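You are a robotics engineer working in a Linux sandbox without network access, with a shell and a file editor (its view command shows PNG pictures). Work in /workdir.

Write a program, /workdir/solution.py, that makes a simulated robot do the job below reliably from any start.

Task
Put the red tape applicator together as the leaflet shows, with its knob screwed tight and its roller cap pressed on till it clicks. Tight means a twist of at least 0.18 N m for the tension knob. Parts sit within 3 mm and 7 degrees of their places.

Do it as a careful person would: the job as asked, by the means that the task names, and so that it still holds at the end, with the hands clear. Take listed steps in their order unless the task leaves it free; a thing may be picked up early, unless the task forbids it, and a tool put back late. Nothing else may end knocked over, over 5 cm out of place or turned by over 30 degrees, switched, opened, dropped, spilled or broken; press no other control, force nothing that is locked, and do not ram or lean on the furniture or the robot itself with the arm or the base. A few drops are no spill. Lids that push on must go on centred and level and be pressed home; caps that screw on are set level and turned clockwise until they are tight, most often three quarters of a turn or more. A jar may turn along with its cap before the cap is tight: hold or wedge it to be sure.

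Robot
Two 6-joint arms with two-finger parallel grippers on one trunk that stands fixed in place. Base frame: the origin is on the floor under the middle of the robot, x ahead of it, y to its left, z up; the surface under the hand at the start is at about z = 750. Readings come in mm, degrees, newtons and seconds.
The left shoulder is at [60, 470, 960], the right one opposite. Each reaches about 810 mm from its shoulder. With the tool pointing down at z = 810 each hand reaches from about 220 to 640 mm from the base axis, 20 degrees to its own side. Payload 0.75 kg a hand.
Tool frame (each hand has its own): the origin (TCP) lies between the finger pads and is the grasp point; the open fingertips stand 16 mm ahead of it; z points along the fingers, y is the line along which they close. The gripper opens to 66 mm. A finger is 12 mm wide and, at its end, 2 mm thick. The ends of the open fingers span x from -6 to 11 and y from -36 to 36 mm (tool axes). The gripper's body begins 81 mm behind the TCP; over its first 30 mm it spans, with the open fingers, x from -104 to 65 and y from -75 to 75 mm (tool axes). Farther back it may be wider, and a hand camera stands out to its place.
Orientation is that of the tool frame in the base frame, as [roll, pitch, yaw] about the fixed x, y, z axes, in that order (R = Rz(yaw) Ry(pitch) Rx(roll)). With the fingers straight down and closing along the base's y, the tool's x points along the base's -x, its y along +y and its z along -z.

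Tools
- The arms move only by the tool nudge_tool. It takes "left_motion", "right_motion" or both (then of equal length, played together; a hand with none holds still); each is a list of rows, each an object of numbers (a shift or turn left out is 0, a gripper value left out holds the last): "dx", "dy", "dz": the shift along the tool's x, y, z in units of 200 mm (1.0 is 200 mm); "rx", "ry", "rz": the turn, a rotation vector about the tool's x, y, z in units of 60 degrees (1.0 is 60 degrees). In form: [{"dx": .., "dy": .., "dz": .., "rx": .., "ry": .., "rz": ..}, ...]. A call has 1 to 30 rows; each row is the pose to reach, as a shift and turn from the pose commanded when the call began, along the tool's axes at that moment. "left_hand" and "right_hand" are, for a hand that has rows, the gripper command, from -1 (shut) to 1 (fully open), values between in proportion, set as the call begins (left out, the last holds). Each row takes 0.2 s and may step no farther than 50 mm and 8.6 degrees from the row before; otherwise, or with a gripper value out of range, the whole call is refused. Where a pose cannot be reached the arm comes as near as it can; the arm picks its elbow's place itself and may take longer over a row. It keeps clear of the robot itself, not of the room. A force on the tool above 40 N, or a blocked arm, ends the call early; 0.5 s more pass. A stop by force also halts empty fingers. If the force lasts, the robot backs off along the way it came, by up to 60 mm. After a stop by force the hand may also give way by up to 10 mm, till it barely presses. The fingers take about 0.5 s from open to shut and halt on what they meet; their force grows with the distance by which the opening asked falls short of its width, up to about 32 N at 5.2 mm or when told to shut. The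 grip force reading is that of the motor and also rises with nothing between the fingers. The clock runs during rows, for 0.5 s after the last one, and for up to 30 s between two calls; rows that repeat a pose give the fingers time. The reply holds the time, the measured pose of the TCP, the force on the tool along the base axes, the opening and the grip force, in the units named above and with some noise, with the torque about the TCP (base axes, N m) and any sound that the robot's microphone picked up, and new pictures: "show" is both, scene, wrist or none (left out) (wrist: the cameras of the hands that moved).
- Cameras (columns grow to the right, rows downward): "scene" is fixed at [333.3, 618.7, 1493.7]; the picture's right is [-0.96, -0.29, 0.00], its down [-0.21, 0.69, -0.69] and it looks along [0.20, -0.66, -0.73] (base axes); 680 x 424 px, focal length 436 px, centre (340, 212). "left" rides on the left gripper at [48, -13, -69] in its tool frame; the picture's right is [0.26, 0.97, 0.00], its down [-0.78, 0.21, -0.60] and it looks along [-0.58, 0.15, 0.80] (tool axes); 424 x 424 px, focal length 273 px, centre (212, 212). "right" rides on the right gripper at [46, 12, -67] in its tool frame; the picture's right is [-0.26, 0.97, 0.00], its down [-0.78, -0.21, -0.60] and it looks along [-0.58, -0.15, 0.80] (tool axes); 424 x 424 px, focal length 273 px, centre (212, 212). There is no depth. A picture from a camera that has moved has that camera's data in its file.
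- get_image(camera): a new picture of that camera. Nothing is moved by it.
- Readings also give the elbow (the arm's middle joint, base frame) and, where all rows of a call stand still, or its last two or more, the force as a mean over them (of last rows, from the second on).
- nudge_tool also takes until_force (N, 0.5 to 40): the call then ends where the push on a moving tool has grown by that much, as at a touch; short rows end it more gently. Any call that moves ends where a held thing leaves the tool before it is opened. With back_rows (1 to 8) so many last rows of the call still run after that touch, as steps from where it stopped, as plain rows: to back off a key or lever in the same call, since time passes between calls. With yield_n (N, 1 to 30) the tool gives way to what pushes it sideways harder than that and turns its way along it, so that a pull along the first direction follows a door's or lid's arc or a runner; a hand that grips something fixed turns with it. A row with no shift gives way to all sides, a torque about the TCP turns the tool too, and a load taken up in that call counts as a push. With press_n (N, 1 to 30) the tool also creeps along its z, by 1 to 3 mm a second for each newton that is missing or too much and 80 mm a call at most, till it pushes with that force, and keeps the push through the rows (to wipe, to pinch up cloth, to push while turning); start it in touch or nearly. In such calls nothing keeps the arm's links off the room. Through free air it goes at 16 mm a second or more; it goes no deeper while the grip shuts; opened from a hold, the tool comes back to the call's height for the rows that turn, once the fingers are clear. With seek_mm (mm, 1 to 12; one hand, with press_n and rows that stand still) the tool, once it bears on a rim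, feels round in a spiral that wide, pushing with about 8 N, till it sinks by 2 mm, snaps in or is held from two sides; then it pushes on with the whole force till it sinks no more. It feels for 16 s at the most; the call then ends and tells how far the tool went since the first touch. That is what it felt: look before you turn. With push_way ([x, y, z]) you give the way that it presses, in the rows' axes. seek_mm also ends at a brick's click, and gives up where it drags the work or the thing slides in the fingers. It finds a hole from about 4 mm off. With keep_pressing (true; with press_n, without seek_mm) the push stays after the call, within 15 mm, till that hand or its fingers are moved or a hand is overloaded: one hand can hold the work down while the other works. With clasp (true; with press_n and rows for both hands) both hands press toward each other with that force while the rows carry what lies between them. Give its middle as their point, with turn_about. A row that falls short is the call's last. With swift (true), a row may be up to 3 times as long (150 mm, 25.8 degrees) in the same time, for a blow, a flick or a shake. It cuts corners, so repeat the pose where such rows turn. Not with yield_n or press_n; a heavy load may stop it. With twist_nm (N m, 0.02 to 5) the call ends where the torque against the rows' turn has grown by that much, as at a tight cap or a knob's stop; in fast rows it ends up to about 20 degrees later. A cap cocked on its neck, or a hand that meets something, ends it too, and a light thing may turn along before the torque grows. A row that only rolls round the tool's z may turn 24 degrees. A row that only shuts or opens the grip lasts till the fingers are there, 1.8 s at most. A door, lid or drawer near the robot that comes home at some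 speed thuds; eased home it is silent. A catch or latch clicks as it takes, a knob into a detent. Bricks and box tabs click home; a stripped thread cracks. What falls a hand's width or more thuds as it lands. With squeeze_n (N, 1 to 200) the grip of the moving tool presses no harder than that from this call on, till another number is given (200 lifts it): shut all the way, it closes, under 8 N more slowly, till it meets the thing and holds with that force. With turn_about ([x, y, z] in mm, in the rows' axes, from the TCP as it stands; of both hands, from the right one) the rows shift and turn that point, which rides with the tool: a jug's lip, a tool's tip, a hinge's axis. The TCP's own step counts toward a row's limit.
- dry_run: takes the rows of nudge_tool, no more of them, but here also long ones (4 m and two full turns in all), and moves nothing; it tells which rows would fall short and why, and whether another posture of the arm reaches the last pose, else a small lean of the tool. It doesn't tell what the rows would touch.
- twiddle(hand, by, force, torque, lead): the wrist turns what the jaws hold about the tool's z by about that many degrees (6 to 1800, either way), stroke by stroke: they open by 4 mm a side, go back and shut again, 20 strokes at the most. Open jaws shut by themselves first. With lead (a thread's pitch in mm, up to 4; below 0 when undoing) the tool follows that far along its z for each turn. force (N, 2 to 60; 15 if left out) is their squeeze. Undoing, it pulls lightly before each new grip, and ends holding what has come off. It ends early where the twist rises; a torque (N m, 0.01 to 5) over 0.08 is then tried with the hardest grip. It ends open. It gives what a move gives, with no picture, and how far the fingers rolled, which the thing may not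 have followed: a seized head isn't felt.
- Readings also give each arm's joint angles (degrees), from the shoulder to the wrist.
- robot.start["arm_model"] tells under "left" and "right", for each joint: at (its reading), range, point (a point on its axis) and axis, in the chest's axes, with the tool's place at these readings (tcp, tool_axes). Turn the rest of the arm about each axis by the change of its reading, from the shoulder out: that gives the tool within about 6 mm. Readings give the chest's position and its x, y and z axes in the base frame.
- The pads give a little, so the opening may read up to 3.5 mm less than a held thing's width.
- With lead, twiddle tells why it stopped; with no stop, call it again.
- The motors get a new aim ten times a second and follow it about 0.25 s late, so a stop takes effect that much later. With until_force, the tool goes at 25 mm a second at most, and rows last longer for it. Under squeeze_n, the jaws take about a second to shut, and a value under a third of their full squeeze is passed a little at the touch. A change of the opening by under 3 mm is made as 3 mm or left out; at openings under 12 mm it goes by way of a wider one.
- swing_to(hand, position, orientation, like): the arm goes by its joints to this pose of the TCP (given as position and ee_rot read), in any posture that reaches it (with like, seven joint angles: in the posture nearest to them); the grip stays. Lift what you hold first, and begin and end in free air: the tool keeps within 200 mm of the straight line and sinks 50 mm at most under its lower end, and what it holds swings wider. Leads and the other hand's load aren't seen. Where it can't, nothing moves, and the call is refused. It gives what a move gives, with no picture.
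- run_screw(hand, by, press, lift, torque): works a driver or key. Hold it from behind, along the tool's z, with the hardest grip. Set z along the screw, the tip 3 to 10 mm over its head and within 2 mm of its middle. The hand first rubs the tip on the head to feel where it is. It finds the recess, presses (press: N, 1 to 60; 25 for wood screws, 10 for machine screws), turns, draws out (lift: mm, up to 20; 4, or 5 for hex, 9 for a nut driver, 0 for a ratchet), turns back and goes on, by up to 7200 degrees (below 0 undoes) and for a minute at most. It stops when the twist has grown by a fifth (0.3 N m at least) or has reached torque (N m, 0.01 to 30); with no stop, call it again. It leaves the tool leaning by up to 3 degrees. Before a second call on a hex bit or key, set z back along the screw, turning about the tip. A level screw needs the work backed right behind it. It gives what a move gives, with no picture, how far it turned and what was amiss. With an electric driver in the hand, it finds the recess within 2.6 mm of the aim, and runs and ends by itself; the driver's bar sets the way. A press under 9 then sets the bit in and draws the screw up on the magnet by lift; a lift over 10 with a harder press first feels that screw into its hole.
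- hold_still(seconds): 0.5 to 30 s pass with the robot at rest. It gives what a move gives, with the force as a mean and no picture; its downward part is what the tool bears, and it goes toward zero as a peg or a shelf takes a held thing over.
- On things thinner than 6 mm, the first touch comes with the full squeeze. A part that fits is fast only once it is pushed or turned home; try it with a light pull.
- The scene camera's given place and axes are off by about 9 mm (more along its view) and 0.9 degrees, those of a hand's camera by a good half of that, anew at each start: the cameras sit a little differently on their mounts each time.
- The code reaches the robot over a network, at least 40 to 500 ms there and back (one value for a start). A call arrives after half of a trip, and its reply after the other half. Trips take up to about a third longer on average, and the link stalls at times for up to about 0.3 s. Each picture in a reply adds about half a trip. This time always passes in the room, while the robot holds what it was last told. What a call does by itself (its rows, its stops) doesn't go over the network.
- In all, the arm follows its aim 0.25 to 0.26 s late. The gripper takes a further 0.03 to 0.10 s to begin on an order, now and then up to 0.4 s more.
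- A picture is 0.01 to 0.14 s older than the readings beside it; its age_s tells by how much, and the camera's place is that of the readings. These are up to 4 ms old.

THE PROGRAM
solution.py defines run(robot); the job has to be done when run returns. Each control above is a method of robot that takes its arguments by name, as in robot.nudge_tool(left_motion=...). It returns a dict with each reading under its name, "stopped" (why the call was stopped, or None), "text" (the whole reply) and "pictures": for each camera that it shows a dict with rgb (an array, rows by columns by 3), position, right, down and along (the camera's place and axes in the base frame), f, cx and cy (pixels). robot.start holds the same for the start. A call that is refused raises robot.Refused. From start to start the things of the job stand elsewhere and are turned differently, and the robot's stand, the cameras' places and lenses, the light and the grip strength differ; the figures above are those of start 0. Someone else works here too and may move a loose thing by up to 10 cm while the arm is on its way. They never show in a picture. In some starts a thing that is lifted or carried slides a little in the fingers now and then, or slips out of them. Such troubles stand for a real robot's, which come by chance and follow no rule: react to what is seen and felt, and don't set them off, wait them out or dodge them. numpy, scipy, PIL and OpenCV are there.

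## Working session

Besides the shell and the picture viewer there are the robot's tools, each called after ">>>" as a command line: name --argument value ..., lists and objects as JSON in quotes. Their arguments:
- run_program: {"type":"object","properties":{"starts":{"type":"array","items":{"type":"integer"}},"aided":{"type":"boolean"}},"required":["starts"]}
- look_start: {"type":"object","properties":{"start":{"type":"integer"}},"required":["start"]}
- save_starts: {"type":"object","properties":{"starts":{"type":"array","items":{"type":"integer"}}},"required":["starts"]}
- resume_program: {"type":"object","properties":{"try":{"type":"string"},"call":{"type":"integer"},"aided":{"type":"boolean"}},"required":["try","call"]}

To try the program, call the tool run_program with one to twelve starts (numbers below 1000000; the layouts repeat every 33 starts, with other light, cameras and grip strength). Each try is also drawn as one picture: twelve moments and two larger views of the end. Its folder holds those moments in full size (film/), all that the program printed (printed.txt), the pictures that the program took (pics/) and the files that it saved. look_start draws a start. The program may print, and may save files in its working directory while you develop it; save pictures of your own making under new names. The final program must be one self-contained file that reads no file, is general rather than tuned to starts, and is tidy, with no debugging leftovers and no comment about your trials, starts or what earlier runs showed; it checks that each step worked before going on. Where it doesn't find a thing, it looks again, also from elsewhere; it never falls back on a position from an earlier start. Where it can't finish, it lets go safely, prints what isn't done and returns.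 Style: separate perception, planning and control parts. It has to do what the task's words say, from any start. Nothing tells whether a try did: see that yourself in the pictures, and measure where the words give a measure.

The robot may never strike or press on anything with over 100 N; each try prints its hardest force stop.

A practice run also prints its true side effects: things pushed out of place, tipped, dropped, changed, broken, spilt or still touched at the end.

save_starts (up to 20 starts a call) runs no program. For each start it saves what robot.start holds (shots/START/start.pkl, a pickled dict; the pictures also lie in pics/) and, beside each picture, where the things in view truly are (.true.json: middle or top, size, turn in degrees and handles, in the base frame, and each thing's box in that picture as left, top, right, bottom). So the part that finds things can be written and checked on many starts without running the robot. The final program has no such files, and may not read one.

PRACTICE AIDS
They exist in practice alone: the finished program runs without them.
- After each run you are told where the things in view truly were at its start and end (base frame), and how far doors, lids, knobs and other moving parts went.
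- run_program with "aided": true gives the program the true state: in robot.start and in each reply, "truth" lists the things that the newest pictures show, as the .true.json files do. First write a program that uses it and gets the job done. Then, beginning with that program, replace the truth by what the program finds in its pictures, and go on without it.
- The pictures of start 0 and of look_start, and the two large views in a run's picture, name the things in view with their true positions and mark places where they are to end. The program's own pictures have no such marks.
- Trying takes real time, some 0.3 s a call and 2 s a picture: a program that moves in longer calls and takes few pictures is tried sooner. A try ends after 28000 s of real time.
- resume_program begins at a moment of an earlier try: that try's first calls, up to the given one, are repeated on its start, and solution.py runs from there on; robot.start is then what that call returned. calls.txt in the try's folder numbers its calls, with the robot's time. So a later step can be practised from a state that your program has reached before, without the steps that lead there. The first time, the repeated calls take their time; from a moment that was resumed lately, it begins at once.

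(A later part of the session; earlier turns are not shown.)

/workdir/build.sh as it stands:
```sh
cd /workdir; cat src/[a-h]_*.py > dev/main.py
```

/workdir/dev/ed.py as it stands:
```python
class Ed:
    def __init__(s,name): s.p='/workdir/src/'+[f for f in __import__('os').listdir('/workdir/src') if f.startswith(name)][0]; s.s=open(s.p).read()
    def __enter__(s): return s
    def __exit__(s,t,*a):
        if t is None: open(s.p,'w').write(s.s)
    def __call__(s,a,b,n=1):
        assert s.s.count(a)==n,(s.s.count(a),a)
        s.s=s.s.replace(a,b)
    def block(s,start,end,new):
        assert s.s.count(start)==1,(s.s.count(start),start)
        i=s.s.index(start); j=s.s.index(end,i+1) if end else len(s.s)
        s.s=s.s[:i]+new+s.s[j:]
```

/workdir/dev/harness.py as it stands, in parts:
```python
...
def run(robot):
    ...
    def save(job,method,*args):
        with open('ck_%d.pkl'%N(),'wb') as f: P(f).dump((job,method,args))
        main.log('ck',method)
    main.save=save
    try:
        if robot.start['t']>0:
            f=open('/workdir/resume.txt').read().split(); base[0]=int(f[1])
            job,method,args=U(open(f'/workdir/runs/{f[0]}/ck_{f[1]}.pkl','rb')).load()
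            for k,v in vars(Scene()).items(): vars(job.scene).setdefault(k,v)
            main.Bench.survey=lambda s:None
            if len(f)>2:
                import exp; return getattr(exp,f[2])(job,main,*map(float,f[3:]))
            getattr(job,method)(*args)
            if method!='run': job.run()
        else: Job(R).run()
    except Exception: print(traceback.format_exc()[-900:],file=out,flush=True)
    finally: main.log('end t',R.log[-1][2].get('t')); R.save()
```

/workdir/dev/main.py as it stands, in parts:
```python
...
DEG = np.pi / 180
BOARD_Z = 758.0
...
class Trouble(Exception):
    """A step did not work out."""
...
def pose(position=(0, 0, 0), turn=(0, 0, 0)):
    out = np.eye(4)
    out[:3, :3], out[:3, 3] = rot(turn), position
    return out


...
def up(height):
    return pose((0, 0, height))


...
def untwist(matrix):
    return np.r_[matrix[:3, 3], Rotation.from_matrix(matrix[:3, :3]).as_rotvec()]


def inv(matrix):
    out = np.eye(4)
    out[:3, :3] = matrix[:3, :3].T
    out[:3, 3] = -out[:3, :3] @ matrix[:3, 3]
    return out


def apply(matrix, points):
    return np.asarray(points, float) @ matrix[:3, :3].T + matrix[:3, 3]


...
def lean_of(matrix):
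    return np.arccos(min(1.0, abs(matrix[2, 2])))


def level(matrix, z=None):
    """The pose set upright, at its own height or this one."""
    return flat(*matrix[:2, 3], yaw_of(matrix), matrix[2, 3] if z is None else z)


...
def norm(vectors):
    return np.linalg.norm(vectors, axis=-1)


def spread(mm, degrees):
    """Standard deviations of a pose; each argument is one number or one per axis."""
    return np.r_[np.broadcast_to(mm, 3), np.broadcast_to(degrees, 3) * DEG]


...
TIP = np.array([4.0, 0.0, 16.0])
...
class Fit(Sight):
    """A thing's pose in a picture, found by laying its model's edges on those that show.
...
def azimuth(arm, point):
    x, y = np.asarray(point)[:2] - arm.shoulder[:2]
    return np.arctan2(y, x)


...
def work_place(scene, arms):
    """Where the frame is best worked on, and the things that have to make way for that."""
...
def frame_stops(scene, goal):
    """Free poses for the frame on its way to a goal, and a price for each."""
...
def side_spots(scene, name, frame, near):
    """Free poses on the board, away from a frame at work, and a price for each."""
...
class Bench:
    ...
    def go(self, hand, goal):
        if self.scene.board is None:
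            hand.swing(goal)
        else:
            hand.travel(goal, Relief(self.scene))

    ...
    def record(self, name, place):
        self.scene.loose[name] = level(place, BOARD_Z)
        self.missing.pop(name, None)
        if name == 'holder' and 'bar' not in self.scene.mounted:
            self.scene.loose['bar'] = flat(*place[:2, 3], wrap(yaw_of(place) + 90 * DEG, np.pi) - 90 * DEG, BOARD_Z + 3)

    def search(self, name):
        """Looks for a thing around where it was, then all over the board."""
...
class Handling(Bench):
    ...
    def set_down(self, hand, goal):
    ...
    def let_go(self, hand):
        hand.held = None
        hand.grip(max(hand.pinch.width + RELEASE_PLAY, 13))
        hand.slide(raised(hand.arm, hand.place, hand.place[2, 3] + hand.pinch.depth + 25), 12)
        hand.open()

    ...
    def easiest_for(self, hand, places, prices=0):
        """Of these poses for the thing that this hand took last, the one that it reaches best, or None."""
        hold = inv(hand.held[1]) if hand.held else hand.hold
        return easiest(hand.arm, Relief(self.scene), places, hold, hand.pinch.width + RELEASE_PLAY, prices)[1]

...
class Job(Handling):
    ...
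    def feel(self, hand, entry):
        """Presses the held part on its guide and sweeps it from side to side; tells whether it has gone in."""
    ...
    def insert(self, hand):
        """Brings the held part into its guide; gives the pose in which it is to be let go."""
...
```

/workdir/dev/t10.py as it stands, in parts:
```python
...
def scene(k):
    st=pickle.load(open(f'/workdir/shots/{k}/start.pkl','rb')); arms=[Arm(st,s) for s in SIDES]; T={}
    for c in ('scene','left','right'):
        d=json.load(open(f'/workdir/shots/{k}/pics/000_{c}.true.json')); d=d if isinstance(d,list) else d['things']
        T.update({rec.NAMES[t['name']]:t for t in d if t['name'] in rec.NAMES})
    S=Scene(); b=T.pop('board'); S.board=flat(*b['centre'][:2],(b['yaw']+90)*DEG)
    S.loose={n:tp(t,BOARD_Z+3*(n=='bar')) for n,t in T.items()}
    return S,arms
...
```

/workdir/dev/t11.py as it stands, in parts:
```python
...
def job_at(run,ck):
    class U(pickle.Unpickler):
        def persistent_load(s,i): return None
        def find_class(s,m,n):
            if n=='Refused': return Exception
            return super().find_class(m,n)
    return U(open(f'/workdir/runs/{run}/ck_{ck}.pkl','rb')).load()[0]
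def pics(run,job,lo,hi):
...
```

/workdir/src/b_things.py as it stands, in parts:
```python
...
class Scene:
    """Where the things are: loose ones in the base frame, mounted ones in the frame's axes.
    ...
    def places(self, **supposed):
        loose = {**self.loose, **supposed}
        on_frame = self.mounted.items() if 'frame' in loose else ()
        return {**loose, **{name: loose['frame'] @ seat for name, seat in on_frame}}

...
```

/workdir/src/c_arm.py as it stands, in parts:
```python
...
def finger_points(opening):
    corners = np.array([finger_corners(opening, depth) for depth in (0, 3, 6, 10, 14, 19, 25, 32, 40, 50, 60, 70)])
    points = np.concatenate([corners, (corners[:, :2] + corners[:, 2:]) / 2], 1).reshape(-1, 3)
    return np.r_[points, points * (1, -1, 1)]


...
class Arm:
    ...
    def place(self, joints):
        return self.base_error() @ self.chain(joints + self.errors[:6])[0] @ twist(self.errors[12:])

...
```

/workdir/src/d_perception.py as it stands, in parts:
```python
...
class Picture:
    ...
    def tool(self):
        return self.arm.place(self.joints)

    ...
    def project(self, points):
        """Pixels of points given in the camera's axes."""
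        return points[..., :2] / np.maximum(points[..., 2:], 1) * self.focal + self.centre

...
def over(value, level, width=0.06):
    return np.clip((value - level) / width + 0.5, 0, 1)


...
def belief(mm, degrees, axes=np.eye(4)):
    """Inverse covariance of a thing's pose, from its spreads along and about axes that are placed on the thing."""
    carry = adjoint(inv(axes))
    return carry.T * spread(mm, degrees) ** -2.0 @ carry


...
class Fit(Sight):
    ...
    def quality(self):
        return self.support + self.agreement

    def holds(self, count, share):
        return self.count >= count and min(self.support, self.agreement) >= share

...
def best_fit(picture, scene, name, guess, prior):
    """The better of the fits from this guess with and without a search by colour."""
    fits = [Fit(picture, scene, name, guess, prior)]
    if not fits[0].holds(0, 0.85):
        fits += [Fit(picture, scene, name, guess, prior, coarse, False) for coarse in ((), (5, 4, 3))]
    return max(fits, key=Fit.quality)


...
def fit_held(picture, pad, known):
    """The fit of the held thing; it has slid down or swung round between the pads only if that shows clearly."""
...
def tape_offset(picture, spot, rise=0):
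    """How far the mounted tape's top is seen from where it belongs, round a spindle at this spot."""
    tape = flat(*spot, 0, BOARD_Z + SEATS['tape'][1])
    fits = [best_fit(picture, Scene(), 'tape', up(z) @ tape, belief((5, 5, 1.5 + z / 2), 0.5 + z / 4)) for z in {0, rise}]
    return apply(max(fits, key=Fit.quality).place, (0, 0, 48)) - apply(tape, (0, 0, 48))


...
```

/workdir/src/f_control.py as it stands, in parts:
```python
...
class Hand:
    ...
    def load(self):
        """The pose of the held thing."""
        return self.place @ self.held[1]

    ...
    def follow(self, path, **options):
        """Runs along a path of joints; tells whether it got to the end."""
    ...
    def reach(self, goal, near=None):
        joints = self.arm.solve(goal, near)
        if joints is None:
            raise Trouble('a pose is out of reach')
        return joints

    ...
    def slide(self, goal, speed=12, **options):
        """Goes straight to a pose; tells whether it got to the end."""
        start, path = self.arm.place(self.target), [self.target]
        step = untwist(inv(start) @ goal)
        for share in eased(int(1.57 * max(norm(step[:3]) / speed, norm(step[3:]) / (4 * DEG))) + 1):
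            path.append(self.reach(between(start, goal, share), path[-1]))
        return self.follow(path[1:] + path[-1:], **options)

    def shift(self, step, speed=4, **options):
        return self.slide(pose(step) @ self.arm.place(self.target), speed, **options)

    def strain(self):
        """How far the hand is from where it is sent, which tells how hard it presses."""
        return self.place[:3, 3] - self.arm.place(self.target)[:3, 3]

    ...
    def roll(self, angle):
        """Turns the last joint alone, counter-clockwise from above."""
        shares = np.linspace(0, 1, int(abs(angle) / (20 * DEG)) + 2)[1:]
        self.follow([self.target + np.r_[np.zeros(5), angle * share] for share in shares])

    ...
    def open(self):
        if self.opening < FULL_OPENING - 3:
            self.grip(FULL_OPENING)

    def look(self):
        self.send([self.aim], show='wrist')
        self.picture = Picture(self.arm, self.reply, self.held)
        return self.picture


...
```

>>> resume_program --try "029_start29" --call 133

```text
start 29: the program ran to its end; ended at 663 s after 130 calls; force stops 0; side effects: none; picture: runs/031_start29/film.png
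truly, at the start (base frame, mm): applicator frame middle [505.0, -62.0, 799.0], turned -124.0 degrees; brake ring middle [322.0, -15.0, 762.0], turned -86.0 degrees; tape hub middle [593.0, 112.0, 784.0], turned 148.0 degrees; parcel tape middle [386.0, 293.0, 782.0], turned -123.0 degrees; pressure collar middle [461.0, 131.0, 762.0], turned 133.0 degrees; press roller middle [358.0, -299.0, 785.0], turned 174.0 degrees; tear bar middle [515.0, -305.0, 792.0], turned -91.0 degrees; palm grip middle [548.0, -384.0, 779.0], turned 49.0 degrees; tension knob middle [323.0, 76.0, 766.0], turned 27.0 degrees; roller cap middle [371.0, -257.0, 765.0], turned 67.0 degrees; applicator board middle [459.0, -70.0, 754.0], turned -91.0 degrees; slotted holder middle [516.0, -305.0, 768.0], turned -91.0 degrees
truly, at the end (base frame, mm): applicator frame middle [405.0, 24.0, 799.0], turned -119.0 degrees; brake ring middle [408.0, 52.0, 765.0], turned -77.0 degrees; tape hub middle [593.0, 112.0, 784.0], turned 148.0 degrees; parcel tape middle [386.0, 293.0, 782.0], turned -123.0 degrees; pressure collar middle [461.0, 131.0, 762.0], turned 133.0 degrees; press roller middle [358.0, -299.0, 785.0], turned 174.0 degrees; tear bar middle [515.0, -305.0, 792.0], turned -91.0 degrees; palm grip middle [548.0, -384.0, 779.0], turned 49.0 degrees; tension knob middle [323.0, 76.0, 766.0], turned 27.0 degrees; roller cap middle [371.0, -257.0, 765.0], turned 67.0 degrees; applicator board middle [459.0, -70.0, 754.0], turned -91.0 degrees; slotted holder middle [517.0, -305.0, 768.0], turned -91.0 degrees; new tape roll middle [605.0, 515.0, 774.0], turned -90.0 degrees; marker pen middle [605.0, 425.0, 759.0], turned 7.0 degrees; applicator leaflet middle [813.0, 10.0, 883.0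], turned -89.0 degrees
truly, parts that move: flat cup carton first short base flap turns from 90 (shut) to 0 (open) degrees: 0.1 at the start, 0.1 to 0.1 on the way, 0.1 at the end; used tissue carton first short base flap turns from 90 (shut) to 0 (open) degrees: -8.8 at the start, -8.8 to -8.8 on the way, -8.8 at the end; flat biscuit carton first short base flap turns from 90 (shut) to 0 (open) degrees: 0.1 at the start, 0.1 to 0.1 on the way, 0.1 at the end; used tissue carton second long base flap turns from 90 (shut) to 0 (open) degrees: -0 at the start, -0 to -0 on the way, -0 at the end; flat cup carton second long base flap turns from 90 (shut) to 0 (open) degrees: 0 at the start, 0 to 0 on the way, 0 at the end; flat sock carton second long base flap turns from 90 (shut) to 0 (open) degrees: -0 at the start, -0 to -0 on the way, -0 at the end; flat biscuit carton second long base flap turns from 90 (shut) to 0 (open) degrees: 0 at the start, 0 to 0 on the way, 0 at the end; flat tea carton first short base flap turns from 90 (shut) to 0 (open) degrees: 0.1 at the start, 0.1 to 0.1 on the way, 0.1 at the end
```

```bash
cd /workdir && cat runs/031*/out.txt | cut -c1-200
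```

```text
148 left (405 50) V1 mean [-0.8 0.3 0.9] sd [0.5 0.7 0.4] drift [-0.2 0.1 -0.4] sd [0.3 0.8 0.3]
162 left (405 50) V2 mean [-1.0 1.2 0.7] sd [0.3 0.4 0.3] drift [0.1 -0.1 -0.0] sd [0.2 0.2 0.7]
176 left (405 50) V3 mean [-1.0 1.5 1.2] sd [0.3 0.5 0.4] drift [-0.3 -0.2 0.2] sd [0.6 0.1 0.8]
191 left (300 -20) V1 mean [-0.4 -0.3 0.3] sd [0.4 0.4 0.8] drift [0.1 -0.2 0.9] sd [0.4 0.3 1.0]
205 left (300 -20) V2 mean [-0.6 -0.2 0.5] sd [0.4 0.2 0.7] drift [0.0 -0.4 0.2] sd [0.4 0.4 0.5]
219 left (300 -20) V3 mean [-0.6 0.2 1.0] sd [0.5 0.3 0.4] drift [-0.1 -0.3 -0.7] sd [0.7 0.3 0.8]
235 right (400 -30) V1 mean [0.6 0.1 -1.4] sd [0.5 0.7 0.8] drift [0.2 -0.0 0.6] sd [0.6 0.2 0.6]
249 right (400 -30) V2 mean [0.9 0.2 -1.6] sd [0.4 0.5 0.6] drift [0.5 -0.1 1.0] sd [0.4 0.3 1.2]
263 right (400 -30) V3 mean [1.6 -0.4 -0.4] sd [0.6 0.4 0.9] drift [0.1 -0.1 0.3] sd [0.5 0.1 1.3]
263 end t 662.60
```

```bash
cd /workdir && cat > dev/t47.py <<'E'
import glob,re,collections,numpy as np
ok=collections.defaultdict(list)
for d in sorted(glob.glob('/workdir/runs/02[789]*')):
    name=None; seqs=[]
    for l in open(d+'/out.txt'):
        w=l.split()
        if 'MOUNT' in l: name=w[2]
        if ' feel ' in l:
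            m=list(map(float,re.search(r'\((.*?)\)',l).group(1).split()))
            if w[2]=='0': seqs.append((name,[]))
            seqs[-1][1].append(m)
    for n,s in seqs:
        en=-2.2 if n in('knob','cap') else -4
        if len(s)==1 and s[0][2]<en: ok[n].append(s[0])
        else: print(d[14:17]+d[23:],n,s[0],len(s),'IN' if s[-1][2]<en else '',s[-1] if s[-1][2]<en else '')
for n,v in ok.items(): v=np.array(v); print(n,len(v),v.mean(0).round(2),v.std(0).round(2))
E
python3 dev/t47.py
```

```text
02715 bar [-0.76, 0.24, 0.32] 6  
02717 collar [3.77, 0.51, -0.47] 6  
02717 collar [1.13, -1.82, -0.36] 6  
02717 collar [1.6, -0.35, -0.37] 6  
02717 bar [1.51, -2.71, -1.41] 5 IN [1.33, 1.85, -7.84]
02918 knob [2.4, 0.05, -0.19] 6  
02921 ring [3.58, 0.91, 0.14] 6  
02923 collar [2.31, -1.26, -0.59] 4  
02929 hub [2.85, 3.04, -0.08] 5  
02929 knob [1.82, -0.21, -0.12] 1  
02929 cap [2.41, -1.11, 1.19] 6  
02929 cap [2.23, -1.29, 1.26] 6  
02929 cap [3.1, 0.31, 0.92] 6  
02930 ring [3.29, 1.37, -0.19] 6  
02930 hub [2.58, -0.31, -0.4] 6  
ring 17 [ 0.08 -0.   -7.45] [0.75 0.54 1.  ]
hub 16 [ 0.02 -0.14 -7.63] [0.41 0.62 1.02]
tape 16 [ 0.27 -0.08 -7.37] [1.11 0.51 1.6 ]
collar 16 [ 0.24  0.2  -7.16] [0.7  0.4  0.89]
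knob 15 [-0.13  0.36 -3.55] [0.29 0.33 0.27]
roller 15 [ 0.16 -0.06 -7.14] [0.56 0.38 0.84]
cap 15 [ 0.03 -0.03 -5.3 ] [0.58 0.41 0.77]
bar 16 [ 0.86 -0.17 -6.99] [1.4  0.71 1.18]
grip 15 [ 0.32  0.3  -7.73] [0.73 0.41 0.87]
```

```bash
cd /workdir && cat > dev/e2.py <<'E'
from ed import Ed
with Ed('c') as r:
    r("def solve(self, goal, near=None):\n        \"\"\"Joints that truly bring the tool to the goal, or None.\"\"\"",
      "def solve(self, goal, near=None, spare=8):\n        \"\"\"Joints that truly bring the tool to the goal, with so many degrees to spare, or None.\"\"\"")
    r("margin = (np.array([8, 2, 8, 8, 8, 8]) if near is None else 1) * DEG","margin = np.minimum((8, 2, 8, 8, 8, 8), spare) * DEG")
with Ed('d') as r:
    r("np.maximum(grey * over(-0.35, light, 0.2), over(-1.3","np.maximum(grey * over(-0.35, light, 0.2).clip(0.6), over(-1.3")
    r.block("def fit_held(","def tape_offset(",'''def fit_held(picture, pad, known):
    """The fit of the held thing; it has slid down or swung round between the pads only if that shows clearly."""
    name, held = picture.held
    axes, firm, big = inv(held) @ pose(pad), 0.3 if name == 'bar' else 1, name == 'frame'
    loose = belief((1.5, 0.3 * firm, 1.5), (1.5, 3, 6) if big else (0.7 * firm, 2, firm), axes)

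    def fit(slide, swing):
        guess = picture.tool() @ pose(pad + (0, 0, slide), (0, swing * DEG, 0)) @ pose(-pad) @ held
        return Fit(picture, Scene(), name, guess, loose, (16, 12, 10, 8, 6, 4, 3) if big else (5, 4, 3), big)

    def pixels(found):
        return picture.project(apply(inv(found.camera) @ found.place, found.shape.corners))

    if known:
        best = Fit(picture, Scene(), name, picture.tool() @ held, belief(0.15, (0.4, 0.2, 0.4), axes), (), False)
    else:
        best = best_fit(picture, Scene(), name, picture.tool() @ held, loose)
    for good, least, options in ((1.55, 0, product((0, 4, 8, -4), (0, 7, -7))),
                                 (1, 1.3, product((0, 7, -7), range(-90, 91, 9)))):
        if best.quality() < good:
            other = max((fit(*option) for option in options), key=lambda found: found.quality() * (found.count > 20))
            gain, apart = other.quality() - best.quality(), norm(pixels(other) - pixels(best)).max()
            clear = (gain > (0.35 if known else 0.1) and apart > 3) or (gain > 0.5 and other.quality() > 1.75)
            if clear and other.quality() > least:
                best = other
    return best


''')
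with Ed('e') as r:
    r("""        heights = np.clip((beyond - 30) / 0.6, 0, 255).astype(np.uint8)
""","""        heights = np.clip((beyond - 30) / 0.6, 0, 255).astype(np.uint8)
        heights[:STAND_FRONT] = np.maximum(heights[:STAND_FRONT], int(STAND_TOP - BOARD_Z))
""")
    r("""        z = self.top - self.depth + self.depth / 2 * np.cos(tilt) + (8.9 - self.pad[0]) * np.sin(tilt)
""","""        corner = max((x - self.pad[0]) * np.sin(tilt) for x in (-0.9, 8.9))
        z = self.top - self.depth + self.depth / 2 * np.cos(tilt) + corner
""")
    r("TILTS = (0, 7, 14, 21, 28, 33, 37, 41, 45, 49)","TILTS = (0, 7, 14, 21, 28, 33, 37, 41, 45, 49, -14, -28)")
    r("price, hold = tilt / 7 + 1.5","price, hold = max(tilt / 7, -tilt / 4) + 1.5")
    r("first, last = arm.solve(ends[0], joints), arm.solve(ends[1])","first, last = arm.solve(ends[0], joints, 0), arm.solve(ends[1], spare=1)")
    r("""        self.widened = {}
""","""        self.widened, self.mishaps = {}, scene.mishaps
""")
    r('''        """A price for how near the hand comes to things at each pose."""
        fingers, price = finger_points(opening), 0
''','''        """A price for how near the hand comes to things, or to where it met with a mishap, at each pose."""
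        fingers, price = finger_points(opening), 0
        for mishap in self.mishaps:
            turn = np.arccos(((places[:, :3, :3] * mishap[:3, :3]).sum((1, 2)) / 2 - 0.5).clip(-1, 1))
            price = price + 3 * (norm(places[:, :3, 3] - mishap[:3, 3]) < 70) * (1 - turn / (30 * DEG)).clip(0)
''')
with Ed('c') as r:
    r("FULL_OPENING = 66.0\n","FULL_OPENING = 66.0\nSTAND_FRONT, STAND_TOP = 150, 880\n")
with Ed('b') as r:
    r("""    brace: the pose of the hand that holds the frame down, while it does.
""","""    brace: the pose of the hand that holds the frame down, while it does; mishaps: tool poses at setbacks.
""")
    r("self.board, self.loose, self.mounted, self.brace = None, {}, {}, None","self.board, self.loose, self.mounted, self.brace, self.mishaps = None, {}, {}, None, []")
with Ed('f') as r:
    r("joints = self.arm.solve(goal, near)\n","joints = self.arm.solve(goal, near, spare=1)\n")
    r.block("    def settle(","    def roll(",'''    def approach(self, goal, swerve=0):
        """Comes down on a pose close by in an arc, as joints that stick land truly only at the end of a longer move."""
        path, side = [self.target], azimuth(self.arm, goal[:3, 3]) + np.pi / 2
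        for share, height in ((0.3, 3), (0.8, 7), (1, 10), (0.7, 9), (0.35, 7), (0.1, 4.5), (0, 2), (0, 0.6), (0, 0), (0, 0)):
            offset = (swerve * share * np.cos(side), swerve * share * np.sin(side), height)
            path.append(self.reach(pose(offset) @ goal, path[-1]))
        self.follow(path[1:])

    def settle(self, goal, point, tolerance, tries=5, swerve=0):
        """In free air, corrects until this point of the tool is where the goal has it."""
        for attempt in range(tries):
            miss = apply(goal, point) - apply(self.place, point)
            log('   settle', miss)  #D
            if norm(miss) > (7.5 if attempt else 15):
                raise Trouble('something holds the hand up')
            if norm(miss[:2]) < tolerance * (1 + attempt / 6) and abs(miss[2]) < 1.2 + tolerance:
                break
            self.approach(pose(0.75 * miss) @ self.arm.place(self.target), swerve)
        joints = self.arm.solve(goal, self.joints, spare=1)
        self.target = self.joints if joints is None else joints

''')
with Ed('g') as r:
    r("""# Where a part is tried on its guide: the hand hops along the fingers' width and sweeps across it.
HOPS, SWEEP = (0, 0, 1.2, -1.2, 0, 2.2, -2.2), (0, 2, 2, -2, -2, -2)
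""","""# Where a part is tried on its guide, along and across the fingers' width.
HOPS = ((0, 0), (0, 0), (-1, 0), (0, 1.2), (0, -1.2), (1.2, 0), (-2.2, 0), (0, 2.2), (0, -2.2), (2.2, 0))
""")
    r("""        last, fit = self.scene.loose[name], None
        if name == 'frame':
            fit = best_fit(picture, self.scene, name, last, belief((3, 3, 1), (0.3, 0.3, 2)))
        if fit is None or not fit.holds(40, 0.7):
""","""        last = self.scene.loose[name]
        fit = best_fit(picture, self.scene, name, last, belief((3, 3, 1), (0.3, 0.3, 2 if name == 'frame' else 6)))
        if not fit.holds(40, 0.7 if name == 'frame' else 0.85):
""")
    r.block("    def set_down(","    def let_go(",'''    def set_down(self, hand, goal):
        self.go(hand, up(15) @ goal @ inv(hand.held[1]))
        self.look(hand)
        self.hover(hand, up(6) @ goal, 1.5)
        hand.slide(up(-2) @ goal @ inv(hand.held[1]), 4)
        self.record(hand.held[0], hand.load())
        log('  set down', (hand.load() - goal)[:3, 3])  #D
        self.let_go(hand)

    def hover(self, hand, place, tolerance):
        """Brings the held thing to rest in this pose."""
        held = hand.held[1]
        if norm(untwist(inv(hand.load()) @ place) / spread(12, 3)) > 1:
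            hand.slide(up(6) @ place @ inv(held), 6)
        hand.approach(place @ inv(held), 6)
        hand.settle(place @ inv(held), held[:3, 3], tolerance, swerve=6)

''')
    r("""        name = hand.held[0]
        spot = self.easiest_for(hand, *side_spots(self.scene, name, self.scene.loose['frame'], hand.place[:2, 3]))
""","""        name = hand.held[0]
        if name == 'frame':
            spot = self.easiest_for(hand, *frame_stops(self.scene, work_place(self.scene, self.arms)[0]))
        elif name == 'holder':
            spot = level(hand.load(), BOARD_Z)
        else:
            spot = self.easiest_for(hand, *side_spots(self.scene, name, self.scene.loose['frame'], hand.place[:2, 3]))
""")
    r.block("    def hover(self, hand, place, speed, tolerance):","    def insert(",'''    def feel(self, hand, entry):
        """Presses the held part on its guide; tells whether it has gone in."""
        push, enough = (6, 2.2) if hand.held[0] in ('knob', 'cap') else (8, 4)
        hand.slide(up(-push) @ entry @ inv(hand.held[1]), 3)
        self.look(hand)
        log('   feel', 0, tuple((hand.load() - entry)[:3, 3] @ np.c_[np.cross(hand.place[:3, 1], (0, 0, 1)), hand.place[:3, 1], (0, 0, 1)]), hand.reply[hand.side + '_wrist_force'])  #D
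        return (hand.load() - entry)[2, 3] < -enough and lean_of(hand.load()) < 5 * DEG

''')
    r("""        self.go(hand, up(20) @ frame @ mouth @ inv(hand.held[1]))
        for number, hop in enumerate(HOPS):
            self.hover(hand, up(9) @ frame @ mouth, 6, 1.5)
""","""        self.go(hand, up(20) @ frame @ mouth @ inv(hand.held[1]))
        for number, (along, across) in enumerate(HOPS):
            hand.slide(up(9) @ frame @ mouth @ inv(hand.held[1]), 6)
""")
    r("self.hover(hand, up(-4) @ frame @ mouth, 3, 3)","hand.slide(up(-4) @ frame @ mouth @ inv(hand.held[1]), 3)")
    r("""            entry = pose(hop * np.cross(hand.place[:3, 1], (0, 0, 1))) @ frame @ mouth
            self.hover(hand, up(4) @ entry, 4, 0.6)
            if self.feel(hand, entry):
""","""            sideways = hand.place[:3, 1] * (1, 1, 0)
            entry = pose(along * np.cross(sideways, (0, 0, 1)) + across * sideways) @ frame @ mouth
            self.hover(hand, up(3.5) @ entry, 0.6)
            if self.feel(hand, entry):
                hand.shift(hand.strain() * (1, 1, 0))
""")
    r("hand.settle(above, TIP, 1.5)","hand.settle(above, TIP, 1.0, swerve=6)")
    r("hand.settle(grasp, TIP, 0.9, 2)","hand.settle(grasp, TIP, 1.2, 2)")
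    r("hand.settle(grasp, (0, 0, 10), 0.8)","hand.settle(grasp, (0, 0, 10), 0.9, 3)")
    r("hand.settle(goal @ inv(held), held[:3, 3], 0.8, 2)","hand.settle(goal @ inv(held), held[:3, 3], 1.0, 2)")
    r("""        self.setbacks, self.done, self.unconfirmed = (Trouble, robot.Refused), [], []
""","""        self.done, self.unconfirmed = [], []
""")
    r("""            except self.setbacks as setback:
                print(f'Setback: {setback}.')
""","""            except Exception as setback:
                print(f'Setback: {setback}.')
                isinstance(setback, Trouble) or log(__import__('traceback').format_exc()[-700:])  #D
                self.scene.mishaps += [hand.place for hand in self.hands.values()]
""")
    r("suppress(*self.setbacks)","suppress(Exception)")
E
cd dev && python3 e2.py && sh ../build.sh && grep -n "solve(" ../src/*.py | grep -v "linalg\|self.solve()" | cut -c1-170; sed -i "s/for k,v in vars(Scene()).items(): vars(job.scene).setdefault(k,v)/for k,v in vars(Scene()).items(): vars(job.scene).setdefault(k,v)/" harness.py; sed -i "s/    return U(open(f'\/workdir\/runs\/{run}\/ck_{ck}.pkl','rb')).load()\[0\]/    job=U(open(f'\/workdir\/runs\/{run}\/ck_{ck}.pkl','rb')).load()[0]\n    for k,v in vars(Scene()).items(): vars(job.scene).setdefault(k,v)\n    return job/" t11.py; OMP_NUM_THREADS=1 python3 t8.py | cut -c1-120 | grep -n "NONE\|^20 \|^31 \|^18 \|^11 \|^17 \|^25 \|^19 \|^1 \|^5 \|^9 "
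```

```text
../src/c_arm.py:115:    def solve(self, goal, near=None, spare=8):
../src/d_perception.py:479:    def solve(self):
../src/e_planning.py:29:            if arm.solve(place) is not None:
../src/e_planning.py:40:                joints = arm.solve(place)
../src/e_planning.py:77:        joints = arm.solve(view) if price < np.inf and apply(view, points)[:, 2].min() > lowest else None
../src/e_planning.py:187:        if np.isfinite(prices[index]) and arm.solve(places[index] @ hold) is not None:
../src/e_planning.py:227:        joints = arm.solve(places[index])
../src/e_planning.py:246:        first, last = arm.solve(ends[0], joints, 0), arm.solve(ends[1], spare=1)
../src/f_control.py:75:        joints = self.arm.solve(goal, near, spare=1)
../src/f_control.py:125:        joints = self.arm.solve(goal, self.joints, spare=1)
2:1 [320  30] -90 -39 in29 fr:l21/5 B:4/35
6:5 [320  10] -90 -40 in29 fr:r14/7 B:9/29
10:9 [320   0] -90 -40 in29 KN:l0/1 fr:l0/0 B:6/36
12:11 [320 -40] -90 -15 in29 CA:r0/0 fr:r14/3 B:5/36
18:17 [320 -40] -90 -15 in29 CO:l0/1 fr:r0/0 B:5/36
19:18 [320 -40] -120 -10 in44 KN:l0/1 fr:r21/3 B:11/25
20:19 [320 -30] -90 -24 in29 GR:r0/1 fr:l0/0 B:9/39
21:20 [380   0] -90 -19 in101 fr:l0/1 B:11/23
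26:25 [320 -40] -90 -15 in29 fr:l0/0 B:5/36 gr:r33/7
32:31 [340  60] -120 -10 in14 KN:l0/1 fr:l0/3 B:7/29
```

```bash
cd /workdir; ls; wc -l src/*.py dev/main.py; cat solution.py
```

```text
build.sh
dev
pics
resume.txt
runs
shots
solution.py
src
start0
v
   152 src/a_geometry.py
   171 src/b_things.py
   130 src/c_arm.py
   499 src/d_perception.py
   333 src/e_planning.py
   168 src/f_control.py
   567 src/g_job.py
  2020 dev/main.py
  4040 total
import sys, os, traceback; sys.path.insert(0,'/workdir/dev')
import main; from main import *; from rec import *; del run
np.set_printoptions(precision=1,suppress=True,linewidth=200)
def fmt(a):
    if isinstance(a,(float,np.floating)): return '%.2f'%a
    if isinstance(a,(tuple,list)): return '('+' '.join(map(fmt,a))+')'
    if isinstance(a,dict): return ' '.join(f'{k}={fmt(v)}' for k,v in a.items())
    if isinstance(a,np.ndarray) and a.ndim==1: return '['+' '.join('%.1f'%x for x in a)+']'
    return str(a)
def run(robot):
    R=Rec(robot); out=open('out.txt','w'); base=[0]
    N=lambda: len(R.log)-1+base[0]
    main.log=lambda *a: print(N(),*map(fmt,a),file=out,flush=True)
    def truth(n):
        t=R.truth.get(n); return t and 'T[%.0f %.0f %.0f y%.0f t%.0f]'%(*t['centre'][:2],t['foot_top_z'][0],t['yaw'],t['tilt'])
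    main.truth=truth
    def keep(f):
        import load; cv2.imwrite('fit_%03d_%s.jpg'%(N(),f.name),load.show(f,212,2,1.3))
    main.keep=keep
    class P(pickle.Pickler):
        def persistent_id(s,o): return 'R' if o is R else None
    class U(pickle.Unpickler):
        def persistent_load(s,i): return R
    def save(job,method,*args):
        with open('ck_%d.pkl'%N(),'wb') as f: P(f).dump((job,method,args))
        main.log('ck',method)
    main.save=save
    try:
        if robot.start['t']>0:
            f=open('/workdir/resume.txt').read().split(); base[0]=int(f[1])
            job,method,args=U(open(f'/workdir/runs/{f[0]}/ck_{f[1]}.pkl','rb')).load()
            for k,v in vars(Scene()).items(): vars(job.scene).setdefault(k,v)
            main.Bench.survey=lambda s:None
            if len(f)>2:
                import exp; return getattr(exp,f[2])(job,main,*map(float,f[3:]))
            getattr(job,method)(*args)
            if method!='run': job.run()
        else: Job(R).run()
    except Exception: print(traceback.format_exc()[-900:],file=out,flush=True)
    finally: main.log('end t',R.log[-1][2].get('t')); R.save()
```

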